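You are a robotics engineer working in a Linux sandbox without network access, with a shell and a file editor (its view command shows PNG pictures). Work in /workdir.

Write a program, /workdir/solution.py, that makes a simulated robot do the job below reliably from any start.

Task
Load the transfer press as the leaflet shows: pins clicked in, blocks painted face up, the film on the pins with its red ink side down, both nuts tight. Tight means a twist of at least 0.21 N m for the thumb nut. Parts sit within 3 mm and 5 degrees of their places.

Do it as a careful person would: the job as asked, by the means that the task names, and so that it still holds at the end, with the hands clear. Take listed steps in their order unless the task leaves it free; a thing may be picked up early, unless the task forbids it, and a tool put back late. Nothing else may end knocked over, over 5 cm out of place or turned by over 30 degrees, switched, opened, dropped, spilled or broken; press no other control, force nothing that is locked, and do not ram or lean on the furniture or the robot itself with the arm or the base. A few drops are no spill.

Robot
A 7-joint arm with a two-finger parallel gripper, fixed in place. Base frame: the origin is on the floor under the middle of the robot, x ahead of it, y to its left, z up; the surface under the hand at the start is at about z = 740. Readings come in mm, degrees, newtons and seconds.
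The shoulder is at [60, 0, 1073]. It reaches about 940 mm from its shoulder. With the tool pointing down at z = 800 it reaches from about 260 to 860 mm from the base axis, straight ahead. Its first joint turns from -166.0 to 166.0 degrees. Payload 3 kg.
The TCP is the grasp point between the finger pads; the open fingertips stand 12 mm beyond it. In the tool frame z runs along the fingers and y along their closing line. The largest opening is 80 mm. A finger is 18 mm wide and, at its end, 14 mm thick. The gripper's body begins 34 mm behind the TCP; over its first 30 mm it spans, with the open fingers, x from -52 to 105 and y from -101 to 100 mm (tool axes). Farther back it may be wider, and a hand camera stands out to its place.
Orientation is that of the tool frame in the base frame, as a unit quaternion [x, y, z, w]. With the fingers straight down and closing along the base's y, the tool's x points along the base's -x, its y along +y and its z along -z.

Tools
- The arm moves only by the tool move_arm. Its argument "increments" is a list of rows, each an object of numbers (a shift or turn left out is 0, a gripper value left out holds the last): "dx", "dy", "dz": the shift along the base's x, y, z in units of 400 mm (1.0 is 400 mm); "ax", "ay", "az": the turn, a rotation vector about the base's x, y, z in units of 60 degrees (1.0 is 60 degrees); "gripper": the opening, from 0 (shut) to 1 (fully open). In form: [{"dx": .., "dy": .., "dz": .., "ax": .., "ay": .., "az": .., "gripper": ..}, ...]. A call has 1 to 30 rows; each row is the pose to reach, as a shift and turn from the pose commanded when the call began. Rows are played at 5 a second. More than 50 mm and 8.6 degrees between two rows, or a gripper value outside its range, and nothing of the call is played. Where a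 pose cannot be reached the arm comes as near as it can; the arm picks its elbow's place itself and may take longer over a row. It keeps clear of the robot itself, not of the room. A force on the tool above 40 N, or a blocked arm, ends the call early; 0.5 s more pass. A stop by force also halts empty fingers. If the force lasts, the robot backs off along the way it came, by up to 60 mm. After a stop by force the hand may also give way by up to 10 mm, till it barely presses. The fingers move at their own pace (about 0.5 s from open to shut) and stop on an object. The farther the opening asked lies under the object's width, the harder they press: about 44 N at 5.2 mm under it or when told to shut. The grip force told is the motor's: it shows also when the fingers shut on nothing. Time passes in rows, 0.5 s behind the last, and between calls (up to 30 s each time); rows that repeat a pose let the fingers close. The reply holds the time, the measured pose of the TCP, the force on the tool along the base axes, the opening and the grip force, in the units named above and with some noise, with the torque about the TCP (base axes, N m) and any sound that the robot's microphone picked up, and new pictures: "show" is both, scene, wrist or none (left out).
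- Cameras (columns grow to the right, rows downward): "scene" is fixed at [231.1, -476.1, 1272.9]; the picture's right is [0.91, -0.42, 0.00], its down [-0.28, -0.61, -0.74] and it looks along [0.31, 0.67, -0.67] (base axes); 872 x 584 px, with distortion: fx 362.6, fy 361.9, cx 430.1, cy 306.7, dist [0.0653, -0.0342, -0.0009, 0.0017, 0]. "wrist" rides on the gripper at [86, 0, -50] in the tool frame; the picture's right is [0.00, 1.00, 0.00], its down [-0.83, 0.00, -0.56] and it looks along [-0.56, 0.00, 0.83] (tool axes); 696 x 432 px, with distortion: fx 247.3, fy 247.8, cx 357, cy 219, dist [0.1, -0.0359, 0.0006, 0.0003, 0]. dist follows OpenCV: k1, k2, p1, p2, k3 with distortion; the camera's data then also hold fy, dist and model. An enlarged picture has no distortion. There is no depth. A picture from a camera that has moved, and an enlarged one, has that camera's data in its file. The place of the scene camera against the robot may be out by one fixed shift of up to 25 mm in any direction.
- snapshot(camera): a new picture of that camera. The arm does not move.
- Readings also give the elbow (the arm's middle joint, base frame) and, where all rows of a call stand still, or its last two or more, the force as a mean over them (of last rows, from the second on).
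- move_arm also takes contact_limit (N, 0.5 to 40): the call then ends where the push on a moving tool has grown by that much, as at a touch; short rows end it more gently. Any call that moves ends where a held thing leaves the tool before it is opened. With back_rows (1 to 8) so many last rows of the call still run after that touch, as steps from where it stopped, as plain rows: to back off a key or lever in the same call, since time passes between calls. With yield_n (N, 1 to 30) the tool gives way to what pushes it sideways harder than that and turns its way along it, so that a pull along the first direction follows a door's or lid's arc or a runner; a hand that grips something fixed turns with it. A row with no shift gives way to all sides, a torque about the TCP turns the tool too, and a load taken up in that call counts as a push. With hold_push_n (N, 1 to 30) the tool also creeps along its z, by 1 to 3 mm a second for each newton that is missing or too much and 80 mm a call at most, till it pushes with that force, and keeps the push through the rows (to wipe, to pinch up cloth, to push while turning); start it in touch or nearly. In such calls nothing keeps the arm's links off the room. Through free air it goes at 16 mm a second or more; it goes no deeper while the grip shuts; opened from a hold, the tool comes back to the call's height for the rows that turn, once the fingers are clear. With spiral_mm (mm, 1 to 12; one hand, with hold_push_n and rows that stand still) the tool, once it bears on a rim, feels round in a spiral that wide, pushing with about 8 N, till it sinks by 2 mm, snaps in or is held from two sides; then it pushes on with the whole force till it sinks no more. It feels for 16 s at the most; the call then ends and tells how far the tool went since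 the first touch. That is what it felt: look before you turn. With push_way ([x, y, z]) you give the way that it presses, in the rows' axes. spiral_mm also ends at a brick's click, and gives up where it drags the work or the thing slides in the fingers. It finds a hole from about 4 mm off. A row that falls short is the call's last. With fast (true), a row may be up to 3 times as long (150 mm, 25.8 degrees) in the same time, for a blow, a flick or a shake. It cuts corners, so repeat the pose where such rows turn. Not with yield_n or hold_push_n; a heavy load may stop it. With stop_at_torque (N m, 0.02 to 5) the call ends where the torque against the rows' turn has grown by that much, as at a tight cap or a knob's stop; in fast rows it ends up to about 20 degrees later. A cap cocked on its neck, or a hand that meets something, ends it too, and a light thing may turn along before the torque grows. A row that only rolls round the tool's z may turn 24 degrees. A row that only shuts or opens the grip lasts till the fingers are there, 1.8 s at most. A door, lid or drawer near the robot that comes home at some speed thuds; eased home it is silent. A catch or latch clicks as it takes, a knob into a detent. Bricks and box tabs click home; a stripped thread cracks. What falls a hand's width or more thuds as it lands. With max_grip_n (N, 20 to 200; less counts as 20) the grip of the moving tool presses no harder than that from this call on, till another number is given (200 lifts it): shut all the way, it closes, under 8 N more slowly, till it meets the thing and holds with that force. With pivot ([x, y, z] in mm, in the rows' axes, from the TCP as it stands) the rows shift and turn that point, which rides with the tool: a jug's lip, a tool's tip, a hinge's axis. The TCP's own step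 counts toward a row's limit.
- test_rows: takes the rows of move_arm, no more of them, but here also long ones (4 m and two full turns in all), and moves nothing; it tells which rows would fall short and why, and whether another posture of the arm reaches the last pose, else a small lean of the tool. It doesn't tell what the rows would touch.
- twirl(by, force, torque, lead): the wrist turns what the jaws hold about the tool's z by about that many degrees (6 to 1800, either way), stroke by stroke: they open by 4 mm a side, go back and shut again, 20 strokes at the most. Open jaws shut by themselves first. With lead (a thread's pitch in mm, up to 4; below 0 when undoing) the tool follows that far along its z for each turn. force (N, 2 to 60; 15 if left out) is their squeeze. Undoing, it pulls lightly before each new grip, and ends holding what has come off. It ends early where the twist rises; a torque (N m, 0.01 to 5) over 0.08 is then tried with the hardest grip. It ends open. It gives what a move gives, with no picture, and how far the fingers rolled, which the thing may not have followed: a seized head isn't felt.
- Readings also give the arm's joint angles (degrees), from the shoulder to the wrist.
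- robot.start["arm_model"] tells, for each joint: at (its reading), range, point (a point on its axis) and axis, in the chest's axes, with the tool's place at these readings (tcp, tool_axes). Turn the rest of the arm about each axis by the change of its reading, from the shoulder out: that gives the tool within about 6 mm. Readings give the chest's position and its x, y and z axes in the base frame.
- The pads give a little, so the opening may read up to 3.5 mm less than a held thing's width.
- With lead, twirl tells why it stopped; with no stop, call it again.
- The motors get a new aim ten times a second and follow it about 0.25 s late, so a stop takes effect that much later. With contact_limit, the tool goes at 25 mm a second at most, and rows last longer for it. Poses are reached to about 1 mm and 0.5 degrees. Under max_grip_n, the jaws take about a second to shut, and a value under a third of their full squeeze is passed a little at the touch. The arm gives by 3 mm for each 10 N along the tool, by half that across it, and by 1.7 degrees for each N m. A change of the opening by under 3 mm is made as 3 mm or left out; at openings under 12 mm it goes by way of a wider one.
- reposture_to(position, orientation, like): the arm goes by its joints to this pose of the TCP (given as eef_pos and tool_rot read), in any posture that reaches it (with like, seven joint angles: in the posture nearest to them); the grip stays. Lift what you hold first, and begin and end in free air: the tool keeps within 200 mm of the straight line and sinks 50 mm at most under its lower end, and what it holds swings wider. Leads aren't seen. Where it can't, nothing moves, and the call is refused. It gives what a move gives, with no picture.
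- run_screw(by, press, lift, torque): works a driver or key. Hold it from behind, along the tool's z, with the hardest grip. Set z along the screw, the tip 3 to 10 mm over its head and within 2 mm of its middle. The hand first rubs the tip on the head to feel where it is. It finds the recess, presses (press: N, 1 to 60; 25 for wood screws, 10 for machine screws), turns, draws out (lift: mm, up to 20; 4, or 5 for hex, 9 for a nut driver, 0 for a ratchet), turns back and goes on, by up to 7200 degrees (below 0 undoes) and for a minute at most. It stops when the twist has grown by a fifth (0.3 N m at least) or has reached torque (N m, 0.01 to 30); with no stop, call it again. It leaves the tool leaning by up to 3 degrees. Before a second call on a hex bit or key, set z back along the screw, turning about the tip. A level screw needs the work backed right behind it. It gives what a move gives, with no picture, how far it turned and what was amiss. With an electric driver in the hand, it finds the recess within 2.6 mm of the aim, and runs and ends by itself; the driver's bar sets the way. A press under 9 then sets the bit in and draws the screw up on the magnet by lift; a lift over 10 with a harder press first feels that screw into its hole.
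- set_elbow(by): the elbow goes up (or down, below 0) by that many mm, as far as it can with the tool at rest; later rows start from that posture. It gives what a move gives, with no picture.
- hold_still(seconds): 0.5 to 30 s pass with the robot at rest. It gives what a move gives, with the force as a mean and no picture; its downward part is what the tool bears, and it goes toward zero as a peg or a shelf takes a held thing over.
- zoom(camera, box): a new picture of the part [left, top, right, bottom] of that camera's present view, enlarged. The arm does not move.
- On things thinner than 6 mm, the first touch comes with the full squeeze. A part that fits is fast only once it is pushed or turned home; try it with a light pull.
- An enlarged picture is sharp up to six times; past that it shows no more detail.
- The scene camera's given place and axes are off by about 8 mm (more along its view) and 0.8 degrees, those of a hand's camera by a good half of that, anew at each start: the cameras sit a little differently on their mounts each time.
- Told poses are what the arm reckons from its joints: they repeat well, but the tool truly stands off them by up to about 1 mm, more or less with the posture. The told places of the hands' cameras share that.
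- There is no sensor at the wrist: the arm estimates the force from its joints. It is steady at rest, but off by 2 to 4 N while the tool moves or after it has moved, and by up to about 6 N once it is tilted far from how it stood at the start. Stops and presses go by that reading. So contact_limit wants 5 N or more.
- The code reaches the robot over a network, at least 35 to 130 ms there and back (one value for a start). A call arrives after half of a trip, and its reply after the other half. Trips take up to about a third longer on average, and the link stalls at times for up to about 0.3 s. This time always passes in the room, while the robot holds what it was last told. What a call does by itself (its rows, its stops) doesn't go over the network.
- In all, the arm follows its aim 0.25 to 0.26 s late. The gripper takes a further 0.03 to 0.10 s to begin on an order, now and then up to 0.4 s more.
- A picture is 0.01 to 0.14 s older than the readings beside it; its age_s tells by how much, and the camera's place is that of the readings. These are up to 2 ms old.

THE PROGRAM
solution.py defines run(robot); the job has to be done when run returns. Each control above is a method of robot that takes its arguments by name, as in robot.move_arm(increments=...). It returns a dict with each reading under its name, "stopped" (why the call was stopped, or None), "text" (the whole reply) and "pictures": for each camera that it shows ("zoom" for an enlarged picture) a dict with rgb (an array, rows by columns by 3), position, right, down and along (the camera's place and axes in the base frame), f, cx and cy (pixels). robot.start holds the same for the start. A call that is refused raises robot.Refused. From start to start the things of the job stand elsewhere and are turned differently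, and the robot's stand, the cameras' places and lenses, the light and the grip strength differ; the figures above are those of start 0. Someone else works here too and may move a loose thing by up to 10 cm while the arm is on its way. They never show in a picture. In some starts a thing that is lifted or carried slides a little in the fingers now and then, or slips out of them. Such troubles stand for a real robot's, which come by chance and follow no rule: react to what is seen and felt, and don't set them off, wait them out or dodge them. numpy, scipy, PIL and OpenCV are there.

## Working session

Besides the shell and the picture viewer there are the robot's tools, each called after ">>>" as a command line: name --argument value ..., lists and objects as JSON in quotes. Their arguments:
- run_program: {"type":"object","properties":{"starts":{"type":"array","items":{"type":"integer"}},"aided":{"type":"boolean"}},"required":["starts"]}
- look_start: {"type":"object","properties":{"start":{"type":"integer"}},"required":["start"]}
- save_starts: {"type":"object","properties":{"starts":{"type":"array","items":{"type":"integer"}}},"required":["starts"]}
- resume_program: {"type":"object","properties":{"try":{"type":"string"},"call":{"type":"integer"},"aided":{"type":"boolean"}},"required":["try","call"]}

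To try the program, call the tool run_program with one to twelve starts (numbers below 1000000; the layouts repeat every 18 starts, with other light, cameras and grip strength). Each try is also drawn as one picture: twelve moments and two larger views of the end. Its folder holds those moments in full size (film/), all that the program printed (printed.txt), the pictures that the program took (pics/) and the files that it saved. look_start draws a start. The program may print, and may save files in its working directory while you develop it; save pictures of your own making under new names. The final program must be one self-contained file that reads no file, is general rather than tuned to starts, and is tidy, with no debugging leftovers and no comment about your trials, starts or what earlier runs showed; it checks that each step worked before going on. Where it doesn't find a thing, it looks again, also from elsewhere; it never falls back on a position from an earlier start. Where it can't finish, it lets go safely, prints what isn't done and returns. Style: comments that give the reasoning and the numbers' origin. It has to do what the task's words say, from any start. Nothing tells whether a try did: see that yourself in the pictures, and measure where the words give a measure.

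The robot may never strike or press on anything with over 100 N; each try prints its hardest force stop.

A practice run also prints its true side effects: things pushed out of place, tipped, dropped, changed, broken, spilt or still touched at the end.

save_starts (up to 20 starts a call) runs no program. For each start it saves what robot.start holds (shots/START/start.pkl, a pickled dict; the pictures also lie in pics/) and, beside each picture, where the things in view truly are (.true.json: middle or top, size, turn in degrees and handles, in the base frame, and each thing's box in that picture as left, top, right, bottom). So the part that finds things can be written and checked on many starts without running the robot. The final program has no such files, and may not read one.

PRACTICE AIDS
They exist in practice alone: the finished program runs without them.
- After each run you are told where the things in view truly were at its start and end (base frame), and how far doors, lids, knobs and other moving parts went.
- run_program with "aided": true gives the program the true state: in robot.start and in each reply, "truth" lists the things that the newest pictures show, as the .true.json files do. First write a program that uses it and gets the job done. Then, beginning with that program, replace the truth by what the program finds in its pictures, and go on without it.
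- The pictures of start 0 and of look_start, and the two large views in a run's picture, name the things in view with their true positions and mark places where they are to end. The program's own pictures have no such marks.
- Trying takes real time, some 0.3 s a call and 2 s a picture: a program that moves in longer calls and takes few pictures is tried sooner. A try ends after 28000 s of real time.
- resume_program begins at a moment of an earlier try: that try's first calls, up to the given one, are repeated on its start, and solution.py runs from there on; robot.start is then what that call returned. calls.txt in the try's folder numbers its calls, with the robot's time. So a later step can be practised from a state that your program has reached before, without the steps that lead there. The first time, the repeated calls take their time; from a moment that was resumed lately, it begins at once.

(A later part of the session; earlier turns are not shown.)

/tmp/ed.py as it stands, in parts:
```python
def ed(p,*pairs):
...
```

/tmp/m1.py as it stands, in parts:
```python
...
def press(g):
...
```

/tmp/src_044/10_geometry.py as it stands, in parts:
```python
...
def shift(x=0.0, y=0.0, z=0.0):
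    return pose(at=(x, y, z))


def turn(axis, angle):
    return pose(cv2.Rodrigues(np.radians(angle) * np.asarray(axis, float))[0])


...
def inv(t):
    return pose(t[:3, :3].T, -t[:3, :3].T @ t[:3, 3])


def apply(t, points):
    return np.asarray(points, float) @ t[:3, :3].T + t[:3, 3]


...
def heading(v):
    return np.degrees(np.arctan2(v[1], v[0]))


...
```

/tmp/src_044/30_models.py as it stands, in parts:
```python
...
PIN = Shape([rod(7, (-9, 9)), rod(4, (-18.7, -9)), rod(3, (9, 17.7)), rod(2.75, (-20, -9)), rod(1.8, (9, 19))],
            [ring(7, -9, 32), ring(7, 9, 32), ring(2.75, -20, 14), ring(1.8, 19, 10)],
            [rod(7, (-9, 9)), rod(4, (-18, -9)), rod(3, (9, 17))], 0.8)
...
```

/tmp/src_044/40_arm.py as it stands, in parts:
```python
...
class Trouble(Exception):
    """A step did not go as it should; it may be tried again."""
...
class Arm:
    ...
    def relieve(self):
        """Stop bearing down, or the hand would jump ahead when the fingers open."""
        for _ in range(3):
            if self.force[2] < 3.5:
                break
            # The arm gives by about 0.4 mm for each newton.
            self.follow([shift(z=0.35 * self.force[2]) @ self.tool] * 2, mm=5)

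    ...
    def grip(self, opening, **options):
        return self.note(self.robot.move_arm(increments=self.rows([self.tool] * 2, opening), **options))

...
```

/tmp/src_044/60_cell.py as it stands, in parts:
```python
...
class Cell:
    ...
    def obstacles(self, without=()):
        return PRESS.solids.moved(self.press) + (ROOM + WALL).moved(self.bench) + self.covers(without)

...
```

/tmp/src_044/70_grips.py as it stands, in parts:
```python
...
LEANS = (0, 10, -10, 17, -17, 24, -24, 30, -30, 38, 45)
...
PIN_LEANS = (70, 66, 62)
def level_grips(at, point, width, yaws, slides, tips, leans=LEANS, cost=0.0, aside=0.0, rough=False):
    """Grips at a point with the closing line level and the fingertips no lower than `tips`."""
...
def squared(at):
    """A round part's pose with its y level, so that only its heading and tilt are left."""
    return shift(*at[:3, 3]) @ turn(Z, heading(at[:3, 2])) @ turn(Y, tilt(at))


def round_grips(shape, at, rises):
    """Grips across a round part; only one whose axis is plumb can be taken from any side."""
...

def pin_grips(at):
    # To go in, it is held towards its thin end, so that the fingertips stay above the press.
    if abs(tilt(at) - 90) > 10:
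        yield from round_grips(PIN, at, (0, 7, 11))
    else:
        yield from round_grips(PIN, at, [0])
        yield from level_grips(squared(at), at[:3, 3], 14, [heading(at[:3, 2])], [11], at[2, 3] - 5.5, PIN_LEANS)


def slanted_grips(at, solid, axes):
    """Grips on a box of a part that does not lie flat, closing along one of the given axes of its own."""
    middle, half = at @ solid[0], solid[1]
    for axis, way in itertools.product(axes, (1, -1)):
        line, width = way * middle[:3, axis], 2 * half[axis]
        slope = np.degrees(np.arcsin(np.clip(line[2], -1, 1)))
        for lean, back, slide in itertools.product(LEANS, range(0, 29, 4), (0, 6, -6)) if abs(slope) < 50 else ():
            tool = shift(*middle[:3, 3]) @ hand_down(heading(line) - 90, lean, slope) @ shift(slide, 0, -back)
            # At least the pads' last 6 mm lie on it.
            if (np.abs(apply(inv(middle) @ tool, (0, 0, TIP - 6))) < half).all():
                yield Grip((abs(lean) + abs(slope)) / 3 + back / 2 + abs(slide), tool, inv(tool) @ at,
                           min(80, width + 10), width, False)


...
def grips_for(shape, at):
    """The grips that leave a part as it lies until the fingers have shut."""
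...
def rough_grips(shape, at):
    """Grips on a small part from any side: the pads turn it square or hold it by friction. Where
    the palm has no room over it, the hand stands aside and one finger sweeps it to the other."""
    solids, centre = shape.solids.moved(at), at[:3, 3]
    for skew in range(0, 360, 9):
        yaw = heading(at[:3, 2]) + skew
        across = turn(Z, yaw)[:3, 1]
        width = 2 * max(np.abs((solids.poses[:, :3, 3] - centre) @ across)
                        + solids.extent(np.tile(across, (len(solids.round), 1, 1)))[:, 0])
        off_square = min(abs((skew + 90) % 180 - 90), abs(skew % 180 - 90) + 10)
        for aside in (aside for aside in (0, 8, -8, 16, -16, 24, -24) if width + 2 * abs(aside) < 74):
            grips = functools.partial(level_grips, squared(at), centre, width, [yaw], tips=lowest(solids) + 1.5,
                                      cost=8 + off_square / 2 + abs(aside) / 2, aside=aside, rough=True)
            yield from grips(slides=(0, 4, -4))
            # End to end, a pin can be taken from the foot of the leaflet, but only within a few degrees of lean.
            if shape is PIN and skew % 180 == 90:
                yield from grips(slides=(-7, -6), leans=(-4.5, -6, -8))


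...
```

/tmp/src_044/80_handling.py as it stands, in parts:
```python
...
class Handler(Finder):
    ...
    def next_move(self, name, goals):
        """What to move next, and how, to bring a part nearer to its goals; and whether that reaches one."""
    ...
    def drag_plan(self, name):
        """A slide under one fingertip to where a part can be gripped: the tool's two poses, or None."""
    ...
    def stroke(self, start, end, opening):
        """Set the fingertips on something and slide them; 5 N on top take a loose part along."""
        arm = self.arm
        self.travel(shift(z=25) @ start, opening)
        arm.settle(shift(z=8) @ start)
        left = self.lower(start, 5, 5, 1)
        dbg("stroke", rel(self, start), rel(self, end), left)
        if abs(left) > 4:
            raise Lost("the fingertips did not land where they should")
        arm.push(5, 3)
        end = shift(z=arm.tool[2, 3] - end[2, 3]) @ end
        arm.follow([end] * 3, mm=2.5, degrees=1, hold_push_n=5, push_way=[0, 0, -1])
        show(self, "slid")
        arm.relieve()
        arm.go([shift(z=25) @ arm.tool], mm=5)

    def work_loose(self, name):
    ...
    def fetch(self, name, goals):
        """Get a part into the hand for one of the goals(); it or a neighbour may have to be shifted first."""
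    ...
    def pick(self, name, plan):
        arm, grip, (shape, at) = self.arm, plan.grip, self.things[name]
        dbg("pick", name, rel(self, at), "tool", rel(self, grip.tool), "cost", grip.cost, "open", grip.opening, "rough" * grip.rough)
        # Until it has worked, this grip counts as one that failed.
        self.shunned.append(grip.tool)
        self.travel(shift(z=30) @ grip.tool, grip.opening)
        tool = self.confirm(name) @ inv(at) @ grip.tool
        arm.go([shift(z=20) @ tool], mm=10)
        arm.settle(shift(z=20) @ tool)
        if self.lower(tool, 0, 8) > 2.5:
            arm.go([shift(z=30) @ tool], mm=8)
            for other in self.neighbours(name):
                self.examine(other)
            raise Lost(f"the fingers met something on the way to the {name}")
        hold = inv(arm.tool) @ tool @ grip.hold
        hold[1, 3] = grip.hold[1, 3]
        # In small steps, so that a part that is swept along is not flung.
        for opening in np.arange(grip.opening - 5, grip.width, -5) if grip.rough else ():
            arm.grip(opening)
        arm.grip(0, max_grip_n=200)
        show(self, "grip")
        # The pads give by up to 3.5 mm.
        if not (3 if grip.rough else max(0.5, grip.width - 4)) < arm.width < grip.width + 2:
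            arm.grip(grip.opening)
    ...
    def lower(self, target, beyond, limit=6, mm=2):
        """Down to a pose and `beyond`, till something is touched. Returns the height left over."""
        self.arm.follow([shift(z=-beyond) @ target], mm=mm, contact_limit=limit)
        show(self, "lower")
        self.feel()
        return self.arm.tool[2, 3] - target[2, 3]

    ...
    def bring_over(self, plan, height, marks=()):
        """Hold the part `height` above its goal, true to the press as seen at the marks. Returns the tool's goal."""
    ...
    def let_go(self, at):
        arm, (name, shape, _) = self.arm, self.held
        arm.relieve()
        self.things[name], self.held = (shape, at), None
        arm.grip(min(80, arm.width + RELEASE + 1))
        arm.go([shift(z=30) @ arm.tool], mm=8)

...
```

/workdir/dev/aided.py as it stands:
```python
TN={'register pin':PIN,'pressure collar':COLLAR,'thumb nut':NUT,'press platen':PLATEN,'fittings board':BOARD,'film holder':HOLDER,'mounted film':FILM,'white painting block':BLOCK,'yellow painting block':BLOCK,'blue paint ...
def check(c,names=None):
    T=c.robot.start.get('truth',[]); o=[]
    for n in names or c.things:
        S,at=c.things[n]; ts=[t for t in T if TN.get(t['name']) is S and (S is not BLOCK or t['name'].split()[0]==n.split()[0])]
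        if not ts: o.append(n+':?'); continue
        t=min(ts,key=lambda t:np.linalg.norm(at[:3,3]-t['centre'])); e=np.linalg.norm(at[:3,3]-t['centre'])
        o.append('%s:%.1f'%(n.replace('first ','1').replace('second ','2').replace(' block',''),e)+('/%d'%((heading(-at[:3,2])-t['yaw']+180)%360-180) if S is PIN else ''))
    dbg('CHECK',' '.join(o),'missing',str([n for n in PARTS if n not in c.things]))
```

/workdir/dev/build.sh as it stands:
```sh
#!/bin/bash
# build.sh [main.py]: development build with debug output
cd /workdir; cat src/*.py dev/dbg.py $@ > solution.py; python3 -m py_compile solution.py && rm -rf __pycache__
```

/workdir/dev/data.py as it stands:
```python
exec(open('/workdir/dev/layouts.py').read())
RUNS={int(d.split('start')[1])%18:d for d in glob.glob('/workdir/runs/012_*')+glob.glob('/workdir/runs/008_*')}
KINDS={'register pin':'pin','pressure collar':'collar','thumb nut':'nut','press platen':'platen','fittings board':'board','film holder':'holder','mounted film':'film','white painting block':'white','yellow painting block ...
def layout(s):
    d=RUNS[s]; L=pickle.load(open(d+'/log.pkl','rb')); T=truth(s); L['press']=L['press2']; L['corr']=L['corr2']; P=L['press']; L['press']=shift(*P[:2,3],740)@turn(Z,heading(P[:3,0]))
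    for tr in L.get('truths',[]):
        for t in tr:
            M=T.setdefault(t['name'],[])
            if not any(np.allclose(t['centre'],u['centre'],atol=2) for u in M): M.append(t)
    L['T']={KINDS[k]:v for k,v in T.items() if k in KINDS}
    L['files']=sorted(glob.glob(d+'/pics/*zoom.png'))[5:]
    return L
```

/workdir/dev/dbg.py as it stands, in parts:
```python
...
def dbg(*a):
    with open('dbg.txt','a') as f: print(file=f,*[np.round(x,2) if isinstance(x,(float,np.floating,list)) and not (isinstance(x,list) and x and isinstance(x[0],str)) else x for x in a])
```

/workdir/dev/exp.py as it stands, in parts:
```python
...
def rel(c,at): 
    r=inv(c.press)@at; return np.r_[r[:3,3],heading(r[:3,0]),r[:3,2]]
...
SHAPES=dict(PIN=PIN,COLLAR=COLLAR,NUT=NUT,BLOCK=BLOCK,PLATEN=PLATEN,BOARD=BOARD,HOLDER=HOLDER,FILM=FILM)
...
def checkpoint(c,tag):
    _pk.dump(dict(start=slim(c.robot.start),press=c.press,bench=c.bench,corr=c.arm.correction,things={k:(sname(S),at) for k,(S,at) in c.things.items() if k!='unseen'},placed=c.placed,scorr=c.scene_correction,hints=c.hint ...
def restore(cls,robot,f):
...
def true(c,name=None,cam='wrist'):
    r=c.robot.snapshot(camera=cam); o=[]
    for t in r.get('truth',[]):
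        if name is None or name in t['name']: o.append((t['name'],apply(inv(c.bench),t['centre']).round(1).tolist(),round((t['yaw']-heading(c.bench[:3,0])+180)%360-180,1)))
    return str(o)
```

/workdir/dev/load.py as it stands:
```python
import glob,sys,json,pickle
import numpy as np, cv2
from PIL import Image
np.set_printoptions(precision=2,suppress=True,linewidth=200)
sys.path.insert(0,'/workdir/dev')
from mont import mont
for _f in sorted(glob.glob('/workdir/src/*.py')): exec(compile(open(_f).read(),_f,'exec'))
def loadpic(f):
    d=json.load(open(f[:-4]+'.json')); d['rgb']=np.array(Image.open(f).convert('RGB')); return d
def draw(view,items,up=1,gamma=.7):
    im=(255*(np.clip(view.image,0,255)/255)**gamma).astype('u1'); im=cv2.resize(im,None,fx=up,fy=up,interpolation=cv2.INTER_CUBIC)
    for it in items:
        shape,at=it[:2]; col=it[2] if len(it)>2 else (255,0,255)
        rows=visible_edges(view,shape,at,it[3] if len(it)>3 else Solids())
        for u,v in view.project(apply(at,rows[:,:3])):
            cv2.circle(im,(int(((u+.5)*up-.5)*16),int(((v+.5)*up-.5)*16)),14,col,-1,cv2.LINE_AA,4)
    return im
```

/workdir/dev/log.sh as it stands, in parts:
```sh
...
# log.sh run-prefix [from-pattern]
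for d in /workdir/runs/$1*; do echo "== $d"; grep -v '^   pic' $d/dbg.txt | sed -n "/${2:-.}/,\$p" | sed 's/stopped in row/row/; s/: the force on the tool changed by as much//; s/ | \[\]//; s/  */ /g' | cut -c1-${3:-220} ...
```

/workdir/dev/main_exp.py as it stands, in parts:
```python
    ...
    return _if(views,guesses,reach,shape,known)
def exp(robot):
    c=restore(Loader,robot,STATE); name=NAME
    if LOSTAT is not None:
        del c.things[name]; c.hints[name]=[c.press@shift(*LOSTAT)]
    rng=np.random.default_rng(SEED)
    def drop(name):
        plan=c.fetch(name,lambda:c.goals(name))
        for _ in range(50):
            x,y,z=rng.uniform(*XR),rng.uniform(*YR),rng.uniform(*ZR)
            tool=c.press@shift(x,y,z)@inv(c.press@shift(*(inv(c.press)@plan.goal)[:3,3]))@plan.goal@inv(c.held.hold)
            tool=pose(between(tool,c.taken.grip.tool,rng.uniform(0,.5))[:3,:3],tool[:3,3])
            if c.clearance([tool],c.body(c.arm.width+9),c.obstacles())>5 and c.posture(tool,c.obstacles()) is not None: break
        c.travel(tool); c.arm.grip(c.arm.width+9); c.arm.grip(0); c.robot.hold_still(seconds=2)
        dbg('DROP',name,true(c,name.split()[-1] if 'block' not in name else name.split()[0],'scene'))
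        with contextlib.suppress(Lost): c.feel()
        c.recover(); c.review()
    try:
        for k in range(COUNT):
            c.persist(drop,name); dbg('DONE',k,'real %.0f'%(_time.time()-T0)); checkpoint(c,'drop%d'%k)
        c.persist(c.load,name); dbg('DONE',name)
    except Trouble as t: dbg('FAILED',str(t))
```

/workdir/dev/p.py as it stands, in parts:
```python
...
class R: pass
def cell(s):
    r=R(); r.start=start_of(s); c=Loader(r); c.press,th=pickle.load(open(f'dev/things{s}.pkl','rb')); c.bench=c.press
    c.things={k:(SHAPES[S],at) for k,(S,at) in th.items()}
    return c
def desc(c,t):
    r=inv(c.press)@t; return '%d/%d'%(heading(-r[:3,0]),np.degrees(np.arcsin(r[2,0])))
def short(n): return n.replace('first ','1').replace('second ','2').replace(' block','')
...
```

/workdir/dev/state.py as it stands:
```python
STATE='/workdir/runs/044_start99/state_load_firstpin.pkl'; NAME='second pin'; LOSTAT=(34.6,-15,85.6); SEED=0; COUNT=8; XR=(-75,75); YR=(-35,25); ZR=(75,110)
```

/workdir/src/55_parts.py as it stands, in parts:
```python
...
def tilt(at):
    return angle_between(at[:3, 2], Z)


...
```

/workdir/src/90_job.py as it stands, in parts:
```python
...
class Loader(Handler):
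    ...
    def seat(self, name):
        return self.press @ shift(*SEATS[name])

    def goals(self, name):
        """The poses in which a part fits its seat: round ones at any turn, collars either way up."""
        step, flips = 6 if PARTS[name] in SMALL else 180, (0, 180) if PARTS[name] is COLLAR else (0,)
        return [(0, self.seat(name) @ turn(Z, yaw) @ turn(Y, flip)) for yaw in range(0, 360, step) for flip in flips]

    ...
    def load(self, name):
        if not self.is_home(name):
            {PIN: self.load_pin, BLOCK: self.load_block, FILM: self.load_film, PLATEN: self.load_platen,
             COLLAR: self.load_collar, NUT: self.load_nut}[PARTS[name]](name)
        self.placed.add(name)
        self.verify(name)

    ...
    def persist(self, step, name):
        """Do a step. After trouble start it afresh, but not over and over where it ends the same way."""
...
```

```bash
cd /workdir; cat > dev/pk.py <<'EOF'
__name__='x'; exec(open('dev/p.py').read())
def rests_on_press(c,rng):
    """random resting poses of a pin on the press"""
    px=rng.choice([-66,0,66]); s=rng.choice([-1,1]); kind=rng.choice(['free','siderim','endrim','pegrim','across','channel','back'])
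    flip=rng.choice([0,180])
    if kind=='free': return kind,shift(px+rng.uniform(-4,4),-11+rng.uniform(-15,15),47)@turn(Z,rng.uniform(0,360))@turn(Y,90)
    if kind=='siderim': return kind,shift(px+s*16.8,-11+rng.uniform(-15,15),47)@turn(Z,90+flip)@turn(Y,90)
    if kind=='endrim': return kind,shift(px+rng.uniform(-3,3),-11+s*29.4,47)@turn(Z,flip)@turn(Y,90)
    if kind=='pegrim': return kind,shift(px+s*13,-11+rng.uniform(-25,25),49)@turn(Z,(90+90*s)+rng.uniform(-25,25))@turn(Y,99.5)
    if kind=='across': return kind,shift(s*33,-11+rng.uniform(-30,30),53.2)@turn(Z,flip+rng.uniform(-25,25))@turn(Y,rng.choice([90,79]))
    if kind=='channel': return kind,shift(s*33,-11+rng.uniform(-25,25),47.9)@turn(Z,90+flip)@turn(Y,90)
    if kind=='back': return kind,shift(rng.uniform(-20,80),35,47)@turn(Z,flip)@turn(Y,90)
rng=np.random.default_rng(int(sys.argv[1]))
for s in map(int,sys.argv[1:]):
    c=cell(s); c.things['first pin']=(PIN,c.seat('first pin')); c.placed.add('first pin'); n='second pin'
    for k in range(7):
        kind,at=rests_on_press(c,rng); c.things[n]=(PIN,c.press@at); t=time.time()
        m,p,final=c.next_move(n,c.goals(n))
        o=p and '%s cost %d %s %s tool %s'%(short(m),p.cost,'final'*final,'rough'*p.grip.rough,(inv(c.press)@p.grip.tool)[:3,3].round(1))
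        if not p:
            d=c.drag_plan(n); o='NONE' if not d else 'drag %s'%(apply(inv(c.press),d[1][:3,3])-apply(inv(c.press),d[0][:3,3])).round()
        print(s,kind,at[:3,3].round(),o,'%.0fs'%(time.time()-t),flush=True)
EOF
(timeout 500 python3 dev/pk.py 9 1 > /tmp/a.txt 2>&1 &  timeout 500 python3 dev/pk.py 4 13 > /tmp/b.txt 2>&1; wait); cat /tmp/a.txt /tmp/b.txt | sort -k2
```

```text
4 across [-33.  -8.  53.] 2pin cost 33   tool [-33.   -8.4  61.9] 5s
4 across [-33.  16.  53.] 2pin cost 46   tool [-29.   16.1  67.3] 6s
1 across [33.  7. 53.] 2pin cost 33   tool [33.   6.6 61.9] 3s
9 across [33. 14. 53.] 2pin cost 37   tool [33.  13.9 65.9] 10s
13 across [33. 15. 53.] 2pin cost 33   tool [33.  15.3 61.9] 4s
13 back [ 2. 35. 47.] 2pin cost 23  rough tool [ 2.4 39.  55.7] 5s
4 back [-2. 35. 47.] 2pin cost 31  rough tool [-2.2 35.  56.9] 11s
1 back [17. 35. 47.] 2pin cost 22  rough tool [17.  39.  55.7] 4s
1 back [35. 35. 47.] 2pin cost 22  rough tool [35.4 39.  55.7] 4s
9 back [40. 35. 47.] 2pin cost 22  rough tool [40.3 39.  55.7] 6s
13 back [48. 35. 47.] 2pin cost 22  rough tool [47.6 39.  55.7] 5s
13 back [54. 35. 47.] 2pin cost 22  rough tool [53.9 39.  55.7] 4s
9 back [68. 35. 47.] 2pin cost 22  rough tool [68.3 39.  55.7] 4s
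4 back [78. 35. 47.] 2pin cost 22  rough tool [77.6 39.  55.7] 5s
1 channel [ 33. -20.  48.] 2pin cost 38  rough tool [ 29.  -20.   57.8] 18s
9 channel [-33.   3.  48.] drag [ -0. -35.   0.] 100s
9 channel [33.  3. 48.] 2pin cost 41  rough tool [29.  -4.9 57.8] 21s
9 endrim [65. 18. 47.] NONE 55s
1 free [  1. -18.  47.] 2pin cost 36  rough tool [  0.8 -18.   57.1] 11s
9 free [ 66. -24.  47.] NONE 137s
1 free [67. -3. 47.] 2pin cost 41   tool [67.  -2.5 55.7] 3s
4 pegrim [ 53. -17.  49.] 2pin cost 46   tool [ 56.9 -16.1  57.5] 3s
13 pegrim [-13.  -1.  49.] 2pin cost 57   tool [-9.1 -0.4 57.5] 3s
1 pegrim [-13.  12.  49.] NONE 27s
4 pegrim [-79. -11.  49.] 2pin cost 39   tool [-75.  -11.3  57. ] 3s
4 pegrim [13. 13. 49.] NONE 70s
13 siderim [-49. -15.  47.] NONE 106s
13 siderim [17.  3. 47.] NONE 80s
```

```bash
cd /workdir; git status 2>/dev/null | head -3; grep -n 'def fit_freely\|^NOTHING\|^better' src/55_parts.py; diff -q src /tmp/src_044; sed -n '1,216p' src/10_geometry.py | grep -n -A22 'def gaps'
```

```text
96:NOTHING = Sighting(0, None, None)
97:better = functools.partial(max, key=lambda sighting: sighting.support)
119:def fit_freely(views, shape, start, mm, known):
Files src/55_parts.py and /tmp/src_044/55_parts.py differ
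Files src/65_finder.py and /tmp/src_044/65_finder.py differ
122:    def gaps(self, other):
123-        """Clearance from each of these solids to the nearest of `other`, by separating axes.
124-
125-        It is never more than the true distance, and below zero where two solids overlap."""
126-        mine, theirs = len(self.round), len(other.round)
127-        a = np.broadcast_to(self.poses[:, None, :3, :3].swapaxes(2, 3), (mine, theirs, 3, 3))
128-        b = np.broadcast_to(other.poses[None, :, :3, :3].swapaxes(2, 3), (mine, theirs, 3, 3))
129-        offset = other.poses[None, :, :3, 3] - self.poses[:, None, :3, 3]
130-        crossed = np.cross(a[:, :, :, None], b[:, :, None]).reshape(mine, theirs, 9, 3)
131-        radial = [offset - (offset * m[:, :, 2]).sum(-1, keepdims=True) * m[:, :, 2] for m in (a, b)]
132-        axes = unit(np.concatenate([a, b, crossed, np.stack(radial, 2)], 2))
133-        gap = np.abs((axes * offset[:, :, None]).sum(-1))
134-        gap -= self.extent(axes.reshape(mine, -1, 3)).reshape(gap.shape)
135-        gap -= other.extent(axes.swapaxes(0, 1).reshape(theirs, -1, 3)).reshape(theirs, mine, -1).swapaxes(0, 1)
136-        gap[np.linalg.norm(axes, axis=-1) < 0.5] = -1e3
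137-        return gap.max(2).min(1)
138-
139-    def hide(self, points, eye, shrink=0.15):
140-        """Which points are hidden from the eye. Solids shrink a little to spare their own edges."""
141-        hidden = np.zeros(len(points), bool)
142-        for t, half, is_round in self:
143-            start = apply(inv(t), points)
144-            ray = apply(inv(t), eye) - start
```

```bash
cd /workdir; cat > /tmp/e.py <<'EOF'
exec(open('/tmp/ed.py').read())
ed('src/70_grips.py',
('def pin_grips','def slanted_grips'),
'''def pin_grips(at):
    yield from round_grips(PIN, at, (0, 7, 11) if abs(tilt(at) - 90) > 45 else (0, 3))
    # To go in, it is held towards its thin end, so that the fingertips stay above the press.
    if abs(tilt(at) - 90) <= 10:
        yield from level_grips(squared(at), at[:3, 3], 14, [heading(at[:3, 2])], [11], at[2, 3] - 5.5, PIN_LEANS)


''',
'''            yield from grips(slides=(0, 4, -4))
''','''            yield from grips(slides=(0, 4, -4))
            # Where a pin lies against a pocket's rim, fingertips above the rim just reach its axis.
            if shape is PIN and abs(aside) < 10:
                yield from grips(slides=(0, 4, -4), leans=LEANS[:5], tips=centre[2] + 0.3, cost=35 + off_square / 2)
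''')
ed('src/80_handling.py',
'''        if self.lower(tool, 0, 8) > 2.5:
''','''        # A rough grip needs all the depth that it can get, so it uses up its mm of margin.
        if self.lower(tool, 1 if grip.rough else 0, 8) > 2.5:
''',
'''        hold = inv(arm.tool) @ tool @ grip.hold
''','''        arm.relieve()
        hold = inv(arm.tool) @ tool @ grip.hold
''')
EOF
python3 /tmp/e.py; sed -i 's/for k in range(7):/for kind0 in ("siderim","siderim","endrim","pegrim","free","channel"):/; s/kind,at=rests_on_press(c,rng)/kind,at=rests_on_press(c,rng,kind0)/; s/def rests_on_press(c,rng)/def rests_on_press(c,rng,kind)/; s/; kind=rng.choice(\[.*\])$//' dev/pk.py; sed -i "s/(inv(c.press)@p.grip.tool)\[:3,3\].round(1))/str((inv(c.press)@p.grip.tool)[:3,3].round(1))+desc(c,p.grip.tool)+' w%d'%p.grip.width)/" dev/pk.py
(timeout 550 python3 dev/pk.py 9 1 > /tmp/a.txt 2>&1 &  timeout 550 python3 dev/pk.py 4 13 > /tmp/b.txt 2>&1; wait); cat /tmp/a.txt /tmp/b.txt | sort -k2
```

```text
1 channel [ 33. -33.  48.] 2pin cost 38  rough tool [ 29.  -32.9  57.8]179/44 w39 25s
13 channel [-33.  10.  48.] 2pin cost 41  rough tool [-25.   10.5  63.1]90/17 w14 21s
9 channel [33. -1. 48.] 2pin cost 37  rough tool [29.  -0.7 57.8]180/44 w40 18s
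4 channel [33. 10. 48.] 2pin cost 41  rough tool [41.  10.5 63.1]90/17 w13 20s
1 endrim [-64.  18.  47.] 2pin cost 44  rough tool [-66.2   9.9  60.1]-171/0 w16 22s
13 endrim [-66. -40.  47.] 2pin cost 36  rough tool [-66.  -32.4  60.1]180/0 w14 33s
4 endrim [-68. -40.  47.] 2pin cost 36  rough tool [-68.  -32.4  60.1]180/0 w14 30s
9 endrim [69. 18. 47.] 2pin cost 35  rough tool [68.5 10.4 60.1]-180/0 w14 18s
1 free [ 67. -12.  47.] 2pin cost 42  rough tool [ 69.  -19.4  60.1]15/0 w40 19s
4 free [-64.   4.  47.] 2pin cost 21   tool [-63.7   3.5  60.1]-46/38 w14 5s
13 free [-65.   2.  47.] 2pin cost 46   tool [-64.9   2.2  59.4]29/-17 w14 3s
9 free [69.  3. 47.] 2pin cost 42  rough tool [66.9 11.3 60.1]-167/0 w40 24s
9 pegrim [ 53. -14.  49.] 2pin cost 38   tool [ 53.  -14.1  60. ]179/-17 w14 5s
13 pegrim [13. 12. 49.] 2pin cost 36  rough tool [13.  11.9 62.1]172/0 w14 15s
1 pegrim [79. -8. 49.] 2pin cost 39   tool [75.3 -9.7 59.3]21/-10 w14 3s
4 pegrim [79. -9. 49.] 2pin cost 38   tool [79.  -8.8 60. ]20/-17 w14 3s
1 siderim [ 49. -18.  47.] 2pin cost 42  rough tool [49.2 -9.6 60.1]179/0 w39 26s
13 siderim [-17.  -5.  47.] 2pin cost 42  rough tool [-16.8   3.1  60.1]-180/0 w39 24s
13 siderim [-17.  -6.  47.] 2pin cost 42  rough tool [-16.8   2.   60.1]179/0 w39 25s
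9 siderim [-49.  -5.  47.] 2pin cost 50  rough tool [-42.1  -8.1  60.1]62/0 w24 31s
9 siderim [17. -8. 47.] 2pin cost 42  rough tool [ 16.8 -15.9  60.1]179/0 w40 27s
4 siderim [17. -8. 47.] 2pin cost 42  rough tool [16.8  0.2 60.1]180/0 w40 23s
1 siderim [49.  4. 47.] 2pin cost 42  rough tool [49.2 11.6 60.1]179/0 w39 24s
4 siderim [83.  3. 47.] 2pin cost 42  rough tool [82.8 11.3 60.1]180/0 w40 21s
```

```bash
cd /workdir; for s in 97 98 100 101 102; do grep -E 'CHECKPOINT (survey|load_firstpin|load_secondpin)' runs/044_start$s/dbg.txt | tr '\n' ' '; grep -m1 '  grip' runs/044_start$s/dbg.txt | cut -c60-100; done
python3 - <<'EOF'
s=open('/workdir/dev/main_exp.py').read()
s=s[:s.index('def exp(robot)')]+'''def exp(robot):
    c=restore(Loader,robot,STATE); name=NAME
    def nosurvey(): raise Trouble('survey wanted')
    c.survey=nosurvey
    def lay_at(name):
        x,y,z,yaw=SPOT
        goals=[(0,c.press@shift(x,y,z)@turn(Z,yaw+f)@turn(Y,90)) for f in (0,180)]
        plan=c.fetch(name,lambda:goals)
        tool=c.bring_over(plan,12); c.lower(tool,0,5,1); c.let_go(plan.goal)
        dbg('DROP',name,SPOT,true(c,'pin','scene'))
    try:
        for k,spot in enumerate(SPOTS):
            globals()['SPOT']=spot
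            c.persist(lay_at,name); dbg('DONE',k,'real %.0f'%(_time.time()-T0)); checkpoint(c,'drop%d'%k)
        c.persist(c.load,name); dbg('DONE',name)
    except Trouble as t: dbg('FAILED',str(t))
'''
open('/workdir/dev/main_exp.py','w').write(s)
EOF
echo "STATE='/workdir/runs/044_start100/state_survey.pkl'; NAME='first pin'; SPOTS=[(-66,18.5,54,0),(17,25,55,65),(-33,20,56,90),(50,20,56,80),(5,-40,54,0),(78,-8,56,10)]" > dev/state.py; dev/build.sh dev/exp.py dev/aided.py dev/state.py dev/main_exp.py
```

```text
CHECKPOINT survey call 96 CHECKPOINT load_firstpin call 187 CHECKPOINT load_secondpin call 401 ] w 12.5 g 40.4 stop  | []
CHECKPOINT survey call 84 CHECKPOINT load_firstpin call 194 CHECKPOINT load_secondpin call 284 ] w 37.6 g 34.4 stop  | []
CHECKPOINT survey call 87 CHECKPOINT load_firstpin call 167 CHECKPOINT load_secondpin call 212  12.4 g 44.1 stop  | []
CHECKPOINT survey call 89 CHECKPOINT load_firstpin call 171 CHECKPOINT load_secondpin call 271 ] w 12.8 g 42.0 stop  | []
CHECKPOINT survey call 90 CHECKPOINT load_firstpin call 172 CHECKPOINT load_secondpin call 284 ] w 12.9 g 27.7 stop  | []
```

```bash
cd /workdir; cat > /tmp/t2.py <<'EOF'
__name__='x'; exec(open('dev/p.py').read())
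d=pickle.load(open('runs/044_start102/state_survey.pkl','rb'))
r=R(); r.start=d['start']; c=Loader(r); c.press=c.bench=d['press']; c.things={k:(SHAPES[S],at) for k,(S,at) in d['things'].items()}
n='first pin'; at=c.things[n][1]; O=c.obstacles(without=[n]); print(rel(c,at))
G=[g for g in grips_for(PIN,at) if g.cost<12]
for x,y,z,yaw in [(-66,18.5,54,0),(16.5,3,54,90),(49.5,3,54,90),(-33,5,56,90),(5,-40,54,0),(78,-8,56,10),(-16.5,0,54,90)]:
    goals=[(0,c.press@shift(x,y,z)@turn(Z,yaw+f)@turn(Y,90)) for f in (0,180)]
    p=c.plan(n,grips_for(PIN,at),goals); print((x,y,z,yaw),p and (round(p.cost),desc(c,p.grip.tool)))
EOF
python3 /tmp/t2.py
```

```text
[-326.51  112.31    6.98   46.2     0.69    0.72    0.  ]
(-66, 18.5, 54, 0) (8, '-133/0')
(16.5, 3, 54, 90) (10, '46/24')
(49.5, 3, 54, 90) (10, '46/24')
(-33, 5, 56, 90) (8, '46/17')
(5, -40, 54, 0) (5, '-133/0')
(78, -8, 56, 10) (5, '-133/0')
(-16.5, 0, 54, 90) (10, '46/24')
```

```bash
cd /workdir; echo "STATE='/workdir/runs/044_start102/state_survey.pkl'; NAME='first pin'; SPOTS=[(-66,18.5,54,0),(16.5,3,54,90),(-33,5,56,90),(49.5,3,54,90),(78,-8,56,10)]" > dev/state.py; dev/build.sh dev/exp.py dev/aided.py dev/state.py dev/main_exp.py
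```

```text
(no output)
```

>>> resume_program --try "044_start102" --call 90 --aided true

```text
start 102: the program ran to its end; ended at 953 s after 402 calls; force stops 0; side effects: none; picture: runs/046_start102/film.png
truly, at the start (base frame, mm): white painting block middle [464.0, 75.0, 749.0], turned 121.0 degrees; yellow painting block middle [542.0, 13.0, 749.0], turned 37.0 degrees; blue painting block middle [403.0, 177.0, 749.0], turned 111.0 degrees; pressure collar middle [254.0, 226.0, 745.0], turned -36.0 degrees; pressure collar middle [323.0, 291.0, 761.0], turned -156.0 degrees; mounted film middle [387.0, 378.0, 823.0], turned -42.0 degrees; press platen middle [808.0, -5.0, 761.0], turned 42.0 degrees; register pin middle [511.0, 508.0, 747.0], turned 12.0 degrees; thumb nut middle [396.0, 69.0, 748.0], turned 25.0 degrees; register pin middle [417.0, 497.0, 747.0], turned -179.0 degrees; thumb nut middle [238.0, 342.0, 752.0], turned 131.0 degrees; transfer press middle [569.0, 187.0, 789.0], turned -45.0 degrees
truly, at the end (base frame, mm): white painting block middle [464.0, 75.0, 749.0], turned 121.0 degrees; yellow painting block middle [542.0, 13.0, 749.0], turned 37.0 degrees; blue painting block middle [403.0, 177.0, 749.0], turned 111.0 degrees; pressure collar middle [254.0, 226.0, 745.0], turned -36.0 degrees; pressure collar middle [323.0, 291.0, 761.0], turned -156.0 degrees; mounted film middle [387.0, 378.0, 823.0], turned -42.0 degrees; press platen middle [808.0, -5.0, 761.0], turned 42.0 degrees; register pin middle [511.0, 508.0, 747.0], turned 12.0 degrees; thumb nut middle [396.0, 69.0, 748.0], turned 25.0 degrees; register pin middle [565.0, 253.0, 789.0], turned 28.0 degrees; thumb nut middle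 [238.0, 342.0, 752.0], turned 131.0 degrees; leaflet middle [687.0, 305.0, 873.0], turned -45.0 degrees; transfer press middle [569.0, 187.0, 789.0], turned -45.0 degrees; film holder middle [386.0, 376.0, 756.0], turned -42.0 degrees; fittings board middle [313.0, 285.0, 748.0], turned -45.0 degrees
truly, parts that move: brown mailer left inner wall turns from 90 (shut) to 0 (open) degrees: -0 at the start, -0 to -0 on the way, -0 at the end; brown mailer left wall top turns from 90 (shut) to 0 (open) degrees: -0 at the start, -0 to -0 on the way, -0 at the end; brown mailer left outer wall turns from 90 (shut) to 0 (open) degrees: -0 at the start, -0 to -0 on the way, -0 at the end; brown mailer left back ear turns from 90 (shut) to 0 (open) degrees: 0 at the start, 0 to 0 on the way, 0 at the end; brown mailer left lid wing turns from 90 (shut) to 0 (open) degrees: 0 at the start, 0 to 0 on the way, 0 at the end; brown mailer left front ear turns from 90 (shut) to 0 (open) degrees: -0 at the start, -0 to -0 on the way, -0 at the end
```

```bash
cd /workdir; grep -E '^(DROP|LOST|TROUBLE|FAILED|DONE|fallen|pick|put down|  grip|  lower|  lift|novel press)' runs/046_start102/dbg.txt | sed 's/  */ /g; s/np.float64//g; s/stopped in row/row/; s/: the force on the tool changed by as much//' | cut -c1-170 | head -120
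```

```text
pick first pin [-326.52 112.34 7.02 46.17 0.69 0.72 0. ] tool [-326.52 112.34 17.32 46.17 0. 0. -1. ] cost 3.0 open 25.0 
 lower t208 tcp [-326.75 112.35 17.3 ] F [-2. 0.2 0.6] w 24.7 g 0.1 stop | []
 grip t209 tcp [-326.82 112.28 17.3 ] F [-2. 0.2 0.8] w 12.5 g 28.1 stop | []
 lift t210 tcp [-326.33 112.21 31.9 ] F [-0.7 2.7 -1.3] w 12.5 g 27.5 stop | []
 lower t225 tcp [-66.46 19.21 63.1 ] F [-1.3 1.3 -0.4] w 12.5 g 28.4 stop | []
DROP first pin (-66, 18.5, 54, 0) [('register pin', [-267.7, 186.1, 7.0], (57.0)), ('register pin', [-66.0, 14.4, 47.0], (-90.0))]
DONE 0 real 26
pick first pin [-66.16 14. 47.07 -1.43 1. -0.02 0. ] tool [-66.16 14. 60.17 -1.43 0. 0. -1. ] cost 35.0 open 25.0 rough
 lower t270 tcp [-66.32 14.4 59.1 ] F [-1.3 0.5 -0.3] w 25.1 g 0.2 stop | []
 grip t273 tcp [-66.32 14.4 59. ] F [-1.4 0.6 -0.2] w 12.5 g 28.0 stop | []
 lift t274 tcp [-65.47 14.4 73.6 ] F [-0.7 3.2 -0.9] w 12.5 g 27.8 stop | []
put down first pin [ 210. -140. 7. -100. -0.17 -0.98 0. ] tool [ 210. -140. 20.1 -100. 0. 0. -1. ] 36.15
 lower t285 tcp [ 209.71 -139.97 18.9 ] F [-0.7 0.3 -0.2] w 12.5 g 27.8 stop row 16 | []
fallen 0.61 [ 209.93 -140.82 7.24 34.94 -0.17 -0.98 -0. ]
pick first pin [ 209.92 -140.84 7.18 -99.97 -0.17 -0.98 0. ] tool [ 209.92 -140.84 17.03 -99.97 -0.07 -0.4 -0.91] cost 8.0 open 25.0 
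 lower t349 tcp [ 209.29 -140.67 17.7 ] F [-0.5 2. 0.3] w 24.7 g 0.0 stop | []
 grip t351 tcp [ 209.15 -140.67 17.6 ] F [-2.4 1.3 1.1] w 12.5 g 28.2 stop | []
 lift t352 tcp [ 209. -140.53 32.5 ] F [-2.8 1.7 0.8] w 12.5 g 27.7 stop | []
 lower t364 tcp [16.56 2.3 69.5 ] F [0.3 1.6 1.7] w 12.5 g 27.9 stop row 9 a | []
DROP first pin (16.5, 3, 54, 90) [('register pin', [-267.7, 186.1, 7.0], (57.0)), ('register pin', [11.0, 2.4, 47.0], (-180.0))]
DONE 1 real 111
pick first pin [ 10.33 2.5 46.99 -89.75 0. -1. 0. ] tool [ 2.33 2.47 60.09 -89.75 0. 0. -1. ] cost 35.0 open 41.0 rough
 lower t395 tcp [ 1.85 3.28 58.8 ] F [-0.4 3.6 0.7] w 40.7 g 0.1 stop | []
 grip t402 tcp [ 1.92 3.21 58.7 ] F [-0.4 3.5 0.7] w 12.5 g 27.8 stop | []
 lift t403 tcp [ 1.85 3.28 74.2 ] F [-0.9 1.4 -0.6] w 12.5 g 28.4 stop | []
put down first pin [ 210. -140. 7. -100. -0.17 -0.98 0. ] tool [ 210. -140. 20.1 -100. -0. 0. -1. ] 35.46
 lower t416 tcp [ 210.35 -139.33 18.2 ] F [-1.1 1. -0.6] w 12.5 g 28.3 stop row 15 | []
fallen 0.59 [ 210.37 -140.47 7.28 80.43 -0.18 -0.98 -0.01]
pick first pin [ 210.35 -140.52 7.19 -100.35 -0.18 -0.98 0. ] tool [ 210.35 -140.52 16.56 -100.35 -0.05 -0.29 -0.96] cost 5.67 open 25.0 
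 lower t482 tcp [ 210.35 -140.32 16. ] F [-0.9 1.4 0.6] w 25.1 g 0.0 stop | []
 grip t483 tcp [ 210.28 -140.39 15.9 ] F [-0.5 1.8 0.9] w 12.9 g 27.8 stop | []
 lift t485 tcp [ 210.42 -140.39 31.3 ] F [-3. 1.3 0. ] w 12.9 g 28.4 stop | []
 lower t498 tcp [-32.72 4.59 64.9 ] F [-0.7 1.4 0.5] w 12.9 g 27.9 stop | []
DROP first pin (-33, 5, 56, 90) [('register pin', [-267.7, 186.1, 7.0], (57.0)), ('register pin', [-32.8, 5.2, 47.0], (-180.0))]
DONE 2 real 198
fallen 0.68 [-33.21 4.38 46.87 90.55 -0.01 -1. -0.01]
pick first pin [-33.2 4.34 46.95 -90.1 -0. -1. 0. ] tool [-33.18 12.34 60.05 -0.1 0. 0. -1. ] cost 40.0 open 67.0 rough
 lower t552 tcp [-32.45 12.51 59.3 ] F [-0.7 0.9 1.2] w 66.9 g 0.2 stop | []
 grip t559 tcp [-32.66 12.44 59.1 ] F [-1.2 1.1 1. ] w 37.6 g 28.1 stop | []
 lift t560 tcp [-32.8 12.73 74.1 ] F [-1.4 2.4 -0.8] w 37.6 g 28.5 stop | []
put down first pin [ 210. -140. 7. 80. 0.17 0.98 0. ] tool [ 210. -140. 20.1 170. 0. 0. -1. ] 42.73
 lower t581 tcp [ 208.86 -139.54 19. ] F [-1.3 1.2 0. ] w 37.6 g 27.6 stop row 14 | []
fallen 0.62 [ 208.35 -139.15 7.19 -96.29 0.18 0.98 0. ]
pick first pin [ 208.35 -139.12 7.13 79.65 0.18 0.98 0. ] tool [ 208.35 -139.12 16.99 -100.35 -0.07 -0.4 -0.91] cost 8.0 open 25.0 
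 lower t648 tcp [ 208.44 -139.12 17. ] F [-1.6 1.4 2.3] w 25.1 g 0.0 stop | []
 grip t649 tcp [ 208.44 -139.12 16.9 ] F [-1.7 1.3 2.1] w 12.9 g 28.3 stop | []
 lift t650 tcp [ 208.01 -139.69 32.1 ] F [-2.3 1.5 -0.8] w 12.9 g 27.9 stop | []
 lower t663 tcp [48.81 2.75 64.1 ] F [-1.4 1.5 0.8] w 12.9 g 28.3 stop | []
DROP first pin (49.5, 3, 54, 90) [('register pin', [-267.7, 186.1, 7.0], (57.0)), ('register pin', [50.6, 1.1, 47.0], (5.0))]
DONE 3 real 315
pick first pin [50.1 1.57 46.94 94.94 -0.09 1. 0. ] tool [49.41 9.54 60.04 4.94 0. 0. -1. ] cost 40.0 open 67.0 rough
 lower t714 tcp [49.22 10.1 59. ] F [-0.2 1.2 0.2] w 66.9 g 0.0 stop | []
 grip t721 tcp [49.15 10.03 59. ] F [ 0.8 1.3 -1. ] w 37.6 g 28.1 stop | []
 lift t722 tcp [48.73 9.46 74. ] F [-0.4 1.1 -1.2] w 37.6 g 27.3 stop | []
put down first pin [ 210. -140. 7. 80. 0.17 0.98 0. ] tool [ 210. -140. 20.1 -10. 0. 0. -1. ] 42.81
 lower t734 tcp [ 210.21 -139.9 18.8 ] F [-0.5 0.6 1.1] w 37.6 g 28.0 stop row 14 | []
fallen 0.62 [ 211.22 -138.97 7.12 80.32 0.2 0.98 -0. ]
pick first pin [ 211.24 -138.89 7.09 78.48 0.2 0.98 0. ] tool [ 211.24 -138.89 14.39 -101.52 0. 0. -1. ] cost 0.0 open 25.0 
 lower t798 tcp [ 210.42 -139.12 14.3 ] F [0.6 0.2 0.1] w 25.5 g 0.1 stop | []
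 grip t800 tcp [ 210.42 -139.12 14.2 ] F [0.9 0.3 0.3] w 12.9 g 28.1 stop | []
 lift t801 tcp [ 210.49 -139.19 29. ] F [-2.2 2.7 0.3] w 12.9 g 28.1 stop | []
 lower t814 tcp [77.95 -8.4 62.4 ] F [ 0. 3.2 -1.5] w 12.9 g 27.9 stop | []
DROP first pin (78, -8, 56, 10) [('register pin', [-267.7, 186.1, 7.0], (57.0)), ('register pin', [77.5, -7.4, 48.0], (-63.0))]
DONE 4 real 411
fallen 0.75 [77.27 -7.38 47.33 10.2 0.98 0.16 0.08]
pick first pin [77.24 -7.5 47.01 9.89 0.99 0.17 0. ] tool [73.3 -8.19 55.68 9.89 -0.17 -0.03 -0.98] cost 7.33 open 25.0 
 lower t859 tcp [70.38 -8.62 56.4 ] F [-0.7 1.1 0.3] w 25.5 g 0.1 stop | []
 grip t860 tcp [70.45 -8.69 56.5 ] F [-0.1 1.1 0.3] w 12.5 g 27.7 stop | []
 lift t861 tcp [70.1 -9.19 71.1 ] F [-0.3 1. -0.9] w 12.5 g 28.1 stop | []
put down first pin [123. -47. 47. -90. -0. -1. 0.] tool [123. -43. 55.67 -90. 0. 0.17 -0.98] 42.6
 lower t876 tcp [123.23 -40.19 56.5 ] F [-0.7 2. -0.6] w 12.5 g 27.9 stop row 14 | []
pick first pin [121.83 -47.71 47.07 -89.78 0. -1. 0. ] tool [121.87 -58.71 54.99 90.22 -0. 0.91 -0.41] cost 22.0 open 25.0 
 lower t918 tcp [122.25 -58.15 54.3 ] F [-0.6 2.1 -2.5] w 25.5 g 0.0 stop | []
 grip t919 tcp [122.18 -58.08 54.3 ] F [-0.7 2. -2. ] w 12.9 g 27.7 stop | []
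 lift t920 tcp [121.61 -58.65 69.7 ] F [ 0.2 1.5 -4. ] w 12.9 g 28.0 stop | []
 lower t942 tcp [-50.5 36.75 65.8 ] F [-0.9 2.1 0.6] w 12.9 g 27.6 stop row 13 | []
DONE first pin
```

```bash
cd /workdir; for d in runs/0*; do if [ -f $d/dbg.txt ] && ! grep -q '^DROP' $d/dbg.txt; then n=$(grep -c '^DONE load' $d/dbg.txt); l=$(grep -E '^LOST' $d/dbg.txt | sed 's/LOST //; s/ \[.*//' | tr '\n' ','); [ -n "$l" ] && echo "$(basename $d) loads=$n $l"; fi; done; echo; for d in runs/0*; do if [ -f $d/dbg.txt ] && ! grep -q '^DROP' $d/dbg.txt; then grep -c '^DONE load' $d/dbg.txt; fi; done | sort -n | uniq -c | tr '\n' ';'; echo; grep -l 'left the tool' runs/0*/dbg.txt | tr '\n' ' '
```

```text
035_start76 loads=10 second nut,second nut,second nut,second nut,second nut,
035_start81 loads=1 first pin,
035_start82 loads=11 first pin,
039_start25 loads=0 first pin,second pin,
040_start87 loads=11 white block,
040_start92 loads=11 first nut,
040_start93 loads=11 second pin,
040_start94 loads=11 first nut,
044_start99 loads=1 second pin,second pin,

     48 0;      3 1;      1 2;      2 5;      2 8;      1 9;      1 10;     37 11;
runs/026_start39/dbg.txt runs/029_start67/dbg.txt runs/029_start69/dbg.txt runs/029_start71/dbg.txt runs/034_start4/dbg.txt runs/035_start76/dbg.txt runs/035_start82/dbg.txt runs/039_start25/dbg.txt runs/040_start87/dbg.txt runs/040_start91/dbg.txt runs/040_start92/dbg.txt runs/040_start93/dbg.txt runs/040_start94/dbg.txt runs/044_start99/dbg.txt 
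```

```bash
cd /workdir; for d in runs/0*; do if [ -f $d/dbg.txt ] && grep -q '^DROP' $d/dbg.txt; then echo "$(basename $d): $(grep -E '^(DROP|FAILED)' $d/dbg.txt | sed 's/ true.*//; s/ (.*//; s/ \[.*//; s/DROP //; s/first /1/; s/second /2/; s/ block//' | cut -c1-60| tr '\n' ',')"; fi; done
```

```text
034_start12: 1pin,FAILED 2pin there is no free way to a pose,white,yellow,blue,platen,FAILED platen the platen is nowhere in sight,1collar,2collar,FAILED 2collar there is no way to take hold of the second co,1nut,2nut,
034_start4: 1pin,FAILED 1pin there is no free way to a pose,FAILED 2pin there is no way to take hold of the second pin,white,yellow,platen,FAILED platen the platen is nowhere in sight,1collar,FAILED 1collar there is no way to take hold of the first col,FAILED 2collar there is no way to take hold of the second co,1nut,FAILED 2nut there is no way to take hold of the second nut,
045_start99: 2pin,FAILED the 2pin is nowhere in sight,
046_start102: 1pin,1pin,1pin,1pin,1pin,
```

```bash
cd /workdir; for r in 026_start39 029_start67 029_start69 029_start71 040_start91; do echo == $r; grep -E 'left the tool' runs/$r/dbg.txt | cut -c1-150 | head -4; grep -B6 -m1 'left the tool' runs/$r/dbg.txt | grep -E '^(pick|put down|held|film)' | cut -c1-60; done; ls runs | grep -E '^03[6-9]' | tr '\n' ' '; for d in runs/03[6-9]*; do echo "$(basename $d): $(grep -E '^(DROP|FAILED|LOST)' $d/dbg.txt | cut -c1-100| tr '\n' ',')"; done
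```

```text
== 026_start39
TROUBLE first pin a move ended early (stopped in row 4: the held thing left the tool; the commanded pose is now the measured one)
put down first pin [123.   -47.    47.   -50.     0.64  -0.7
== 029_start67
TROUBLE second pin a move ended early (stopped in row 20: the held thing left the tool; the commanded pose is now the measured one)
pick second pin [122.32 -47.47  46.86 -79.12   0.19  -0.98  
== 029_start69
TROUBLE first pin a move ended early (stopped in row 4: the held thing left the tool; the commanded pose is now the measured one)
TROUBLE second pin a move ended early (stopped in row 21: the held thing left the tool; the commanded pose is now the measured one)
TROUBLE yellow block a move ended early (stopped in row 4: the held thing left the tool; the commanded pose is now the measured one)
put down first pin [123.   -47.    47.   -80.     0.17  -0.9
== 029_start71
TROUBLE second pin a move ended early (stopped in row 7: the held thing left the tool; the commanded pose is now the measured one)
TROUBLE second pin a move ended early (stopped in row 18: the held thing left the tool; the commanded pose is now the measured one)
TROUBLE white block a move ended early (stopped in row 11: the held thing left the tool; the commanded pose is now the measured one)
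put down second pin [ 270.   -125.      7.     80.      0.17
== 040_start91
STOP call 1287 move_arm stopped in row 5: the held thing left the tool; the commanded pose is  tcp [427.4 568.9 843.5] J [ 70.  40. -14.  97.  13.  45
  quick t1866 tcp [110.9   -5.46 103.5 ] F [-0.6  1.1  0. ] w 0.0 g 22.2 stop stopped in row 5: the held thing left the tool; the commande | []
036_start80 037_start81 038_start81 039_start25 036_start80: 
037_start81: FAILED second pin the second pin is no longer where it was,
038_start81: 
039_start25: LOST first pin [  23.01 -103.4    39.27  116.03   -0.96    0.17    0.2 ],LOST second pin [-283.17   84.9    45.62 -172.15    0.79   -0.6    -0.12],
```

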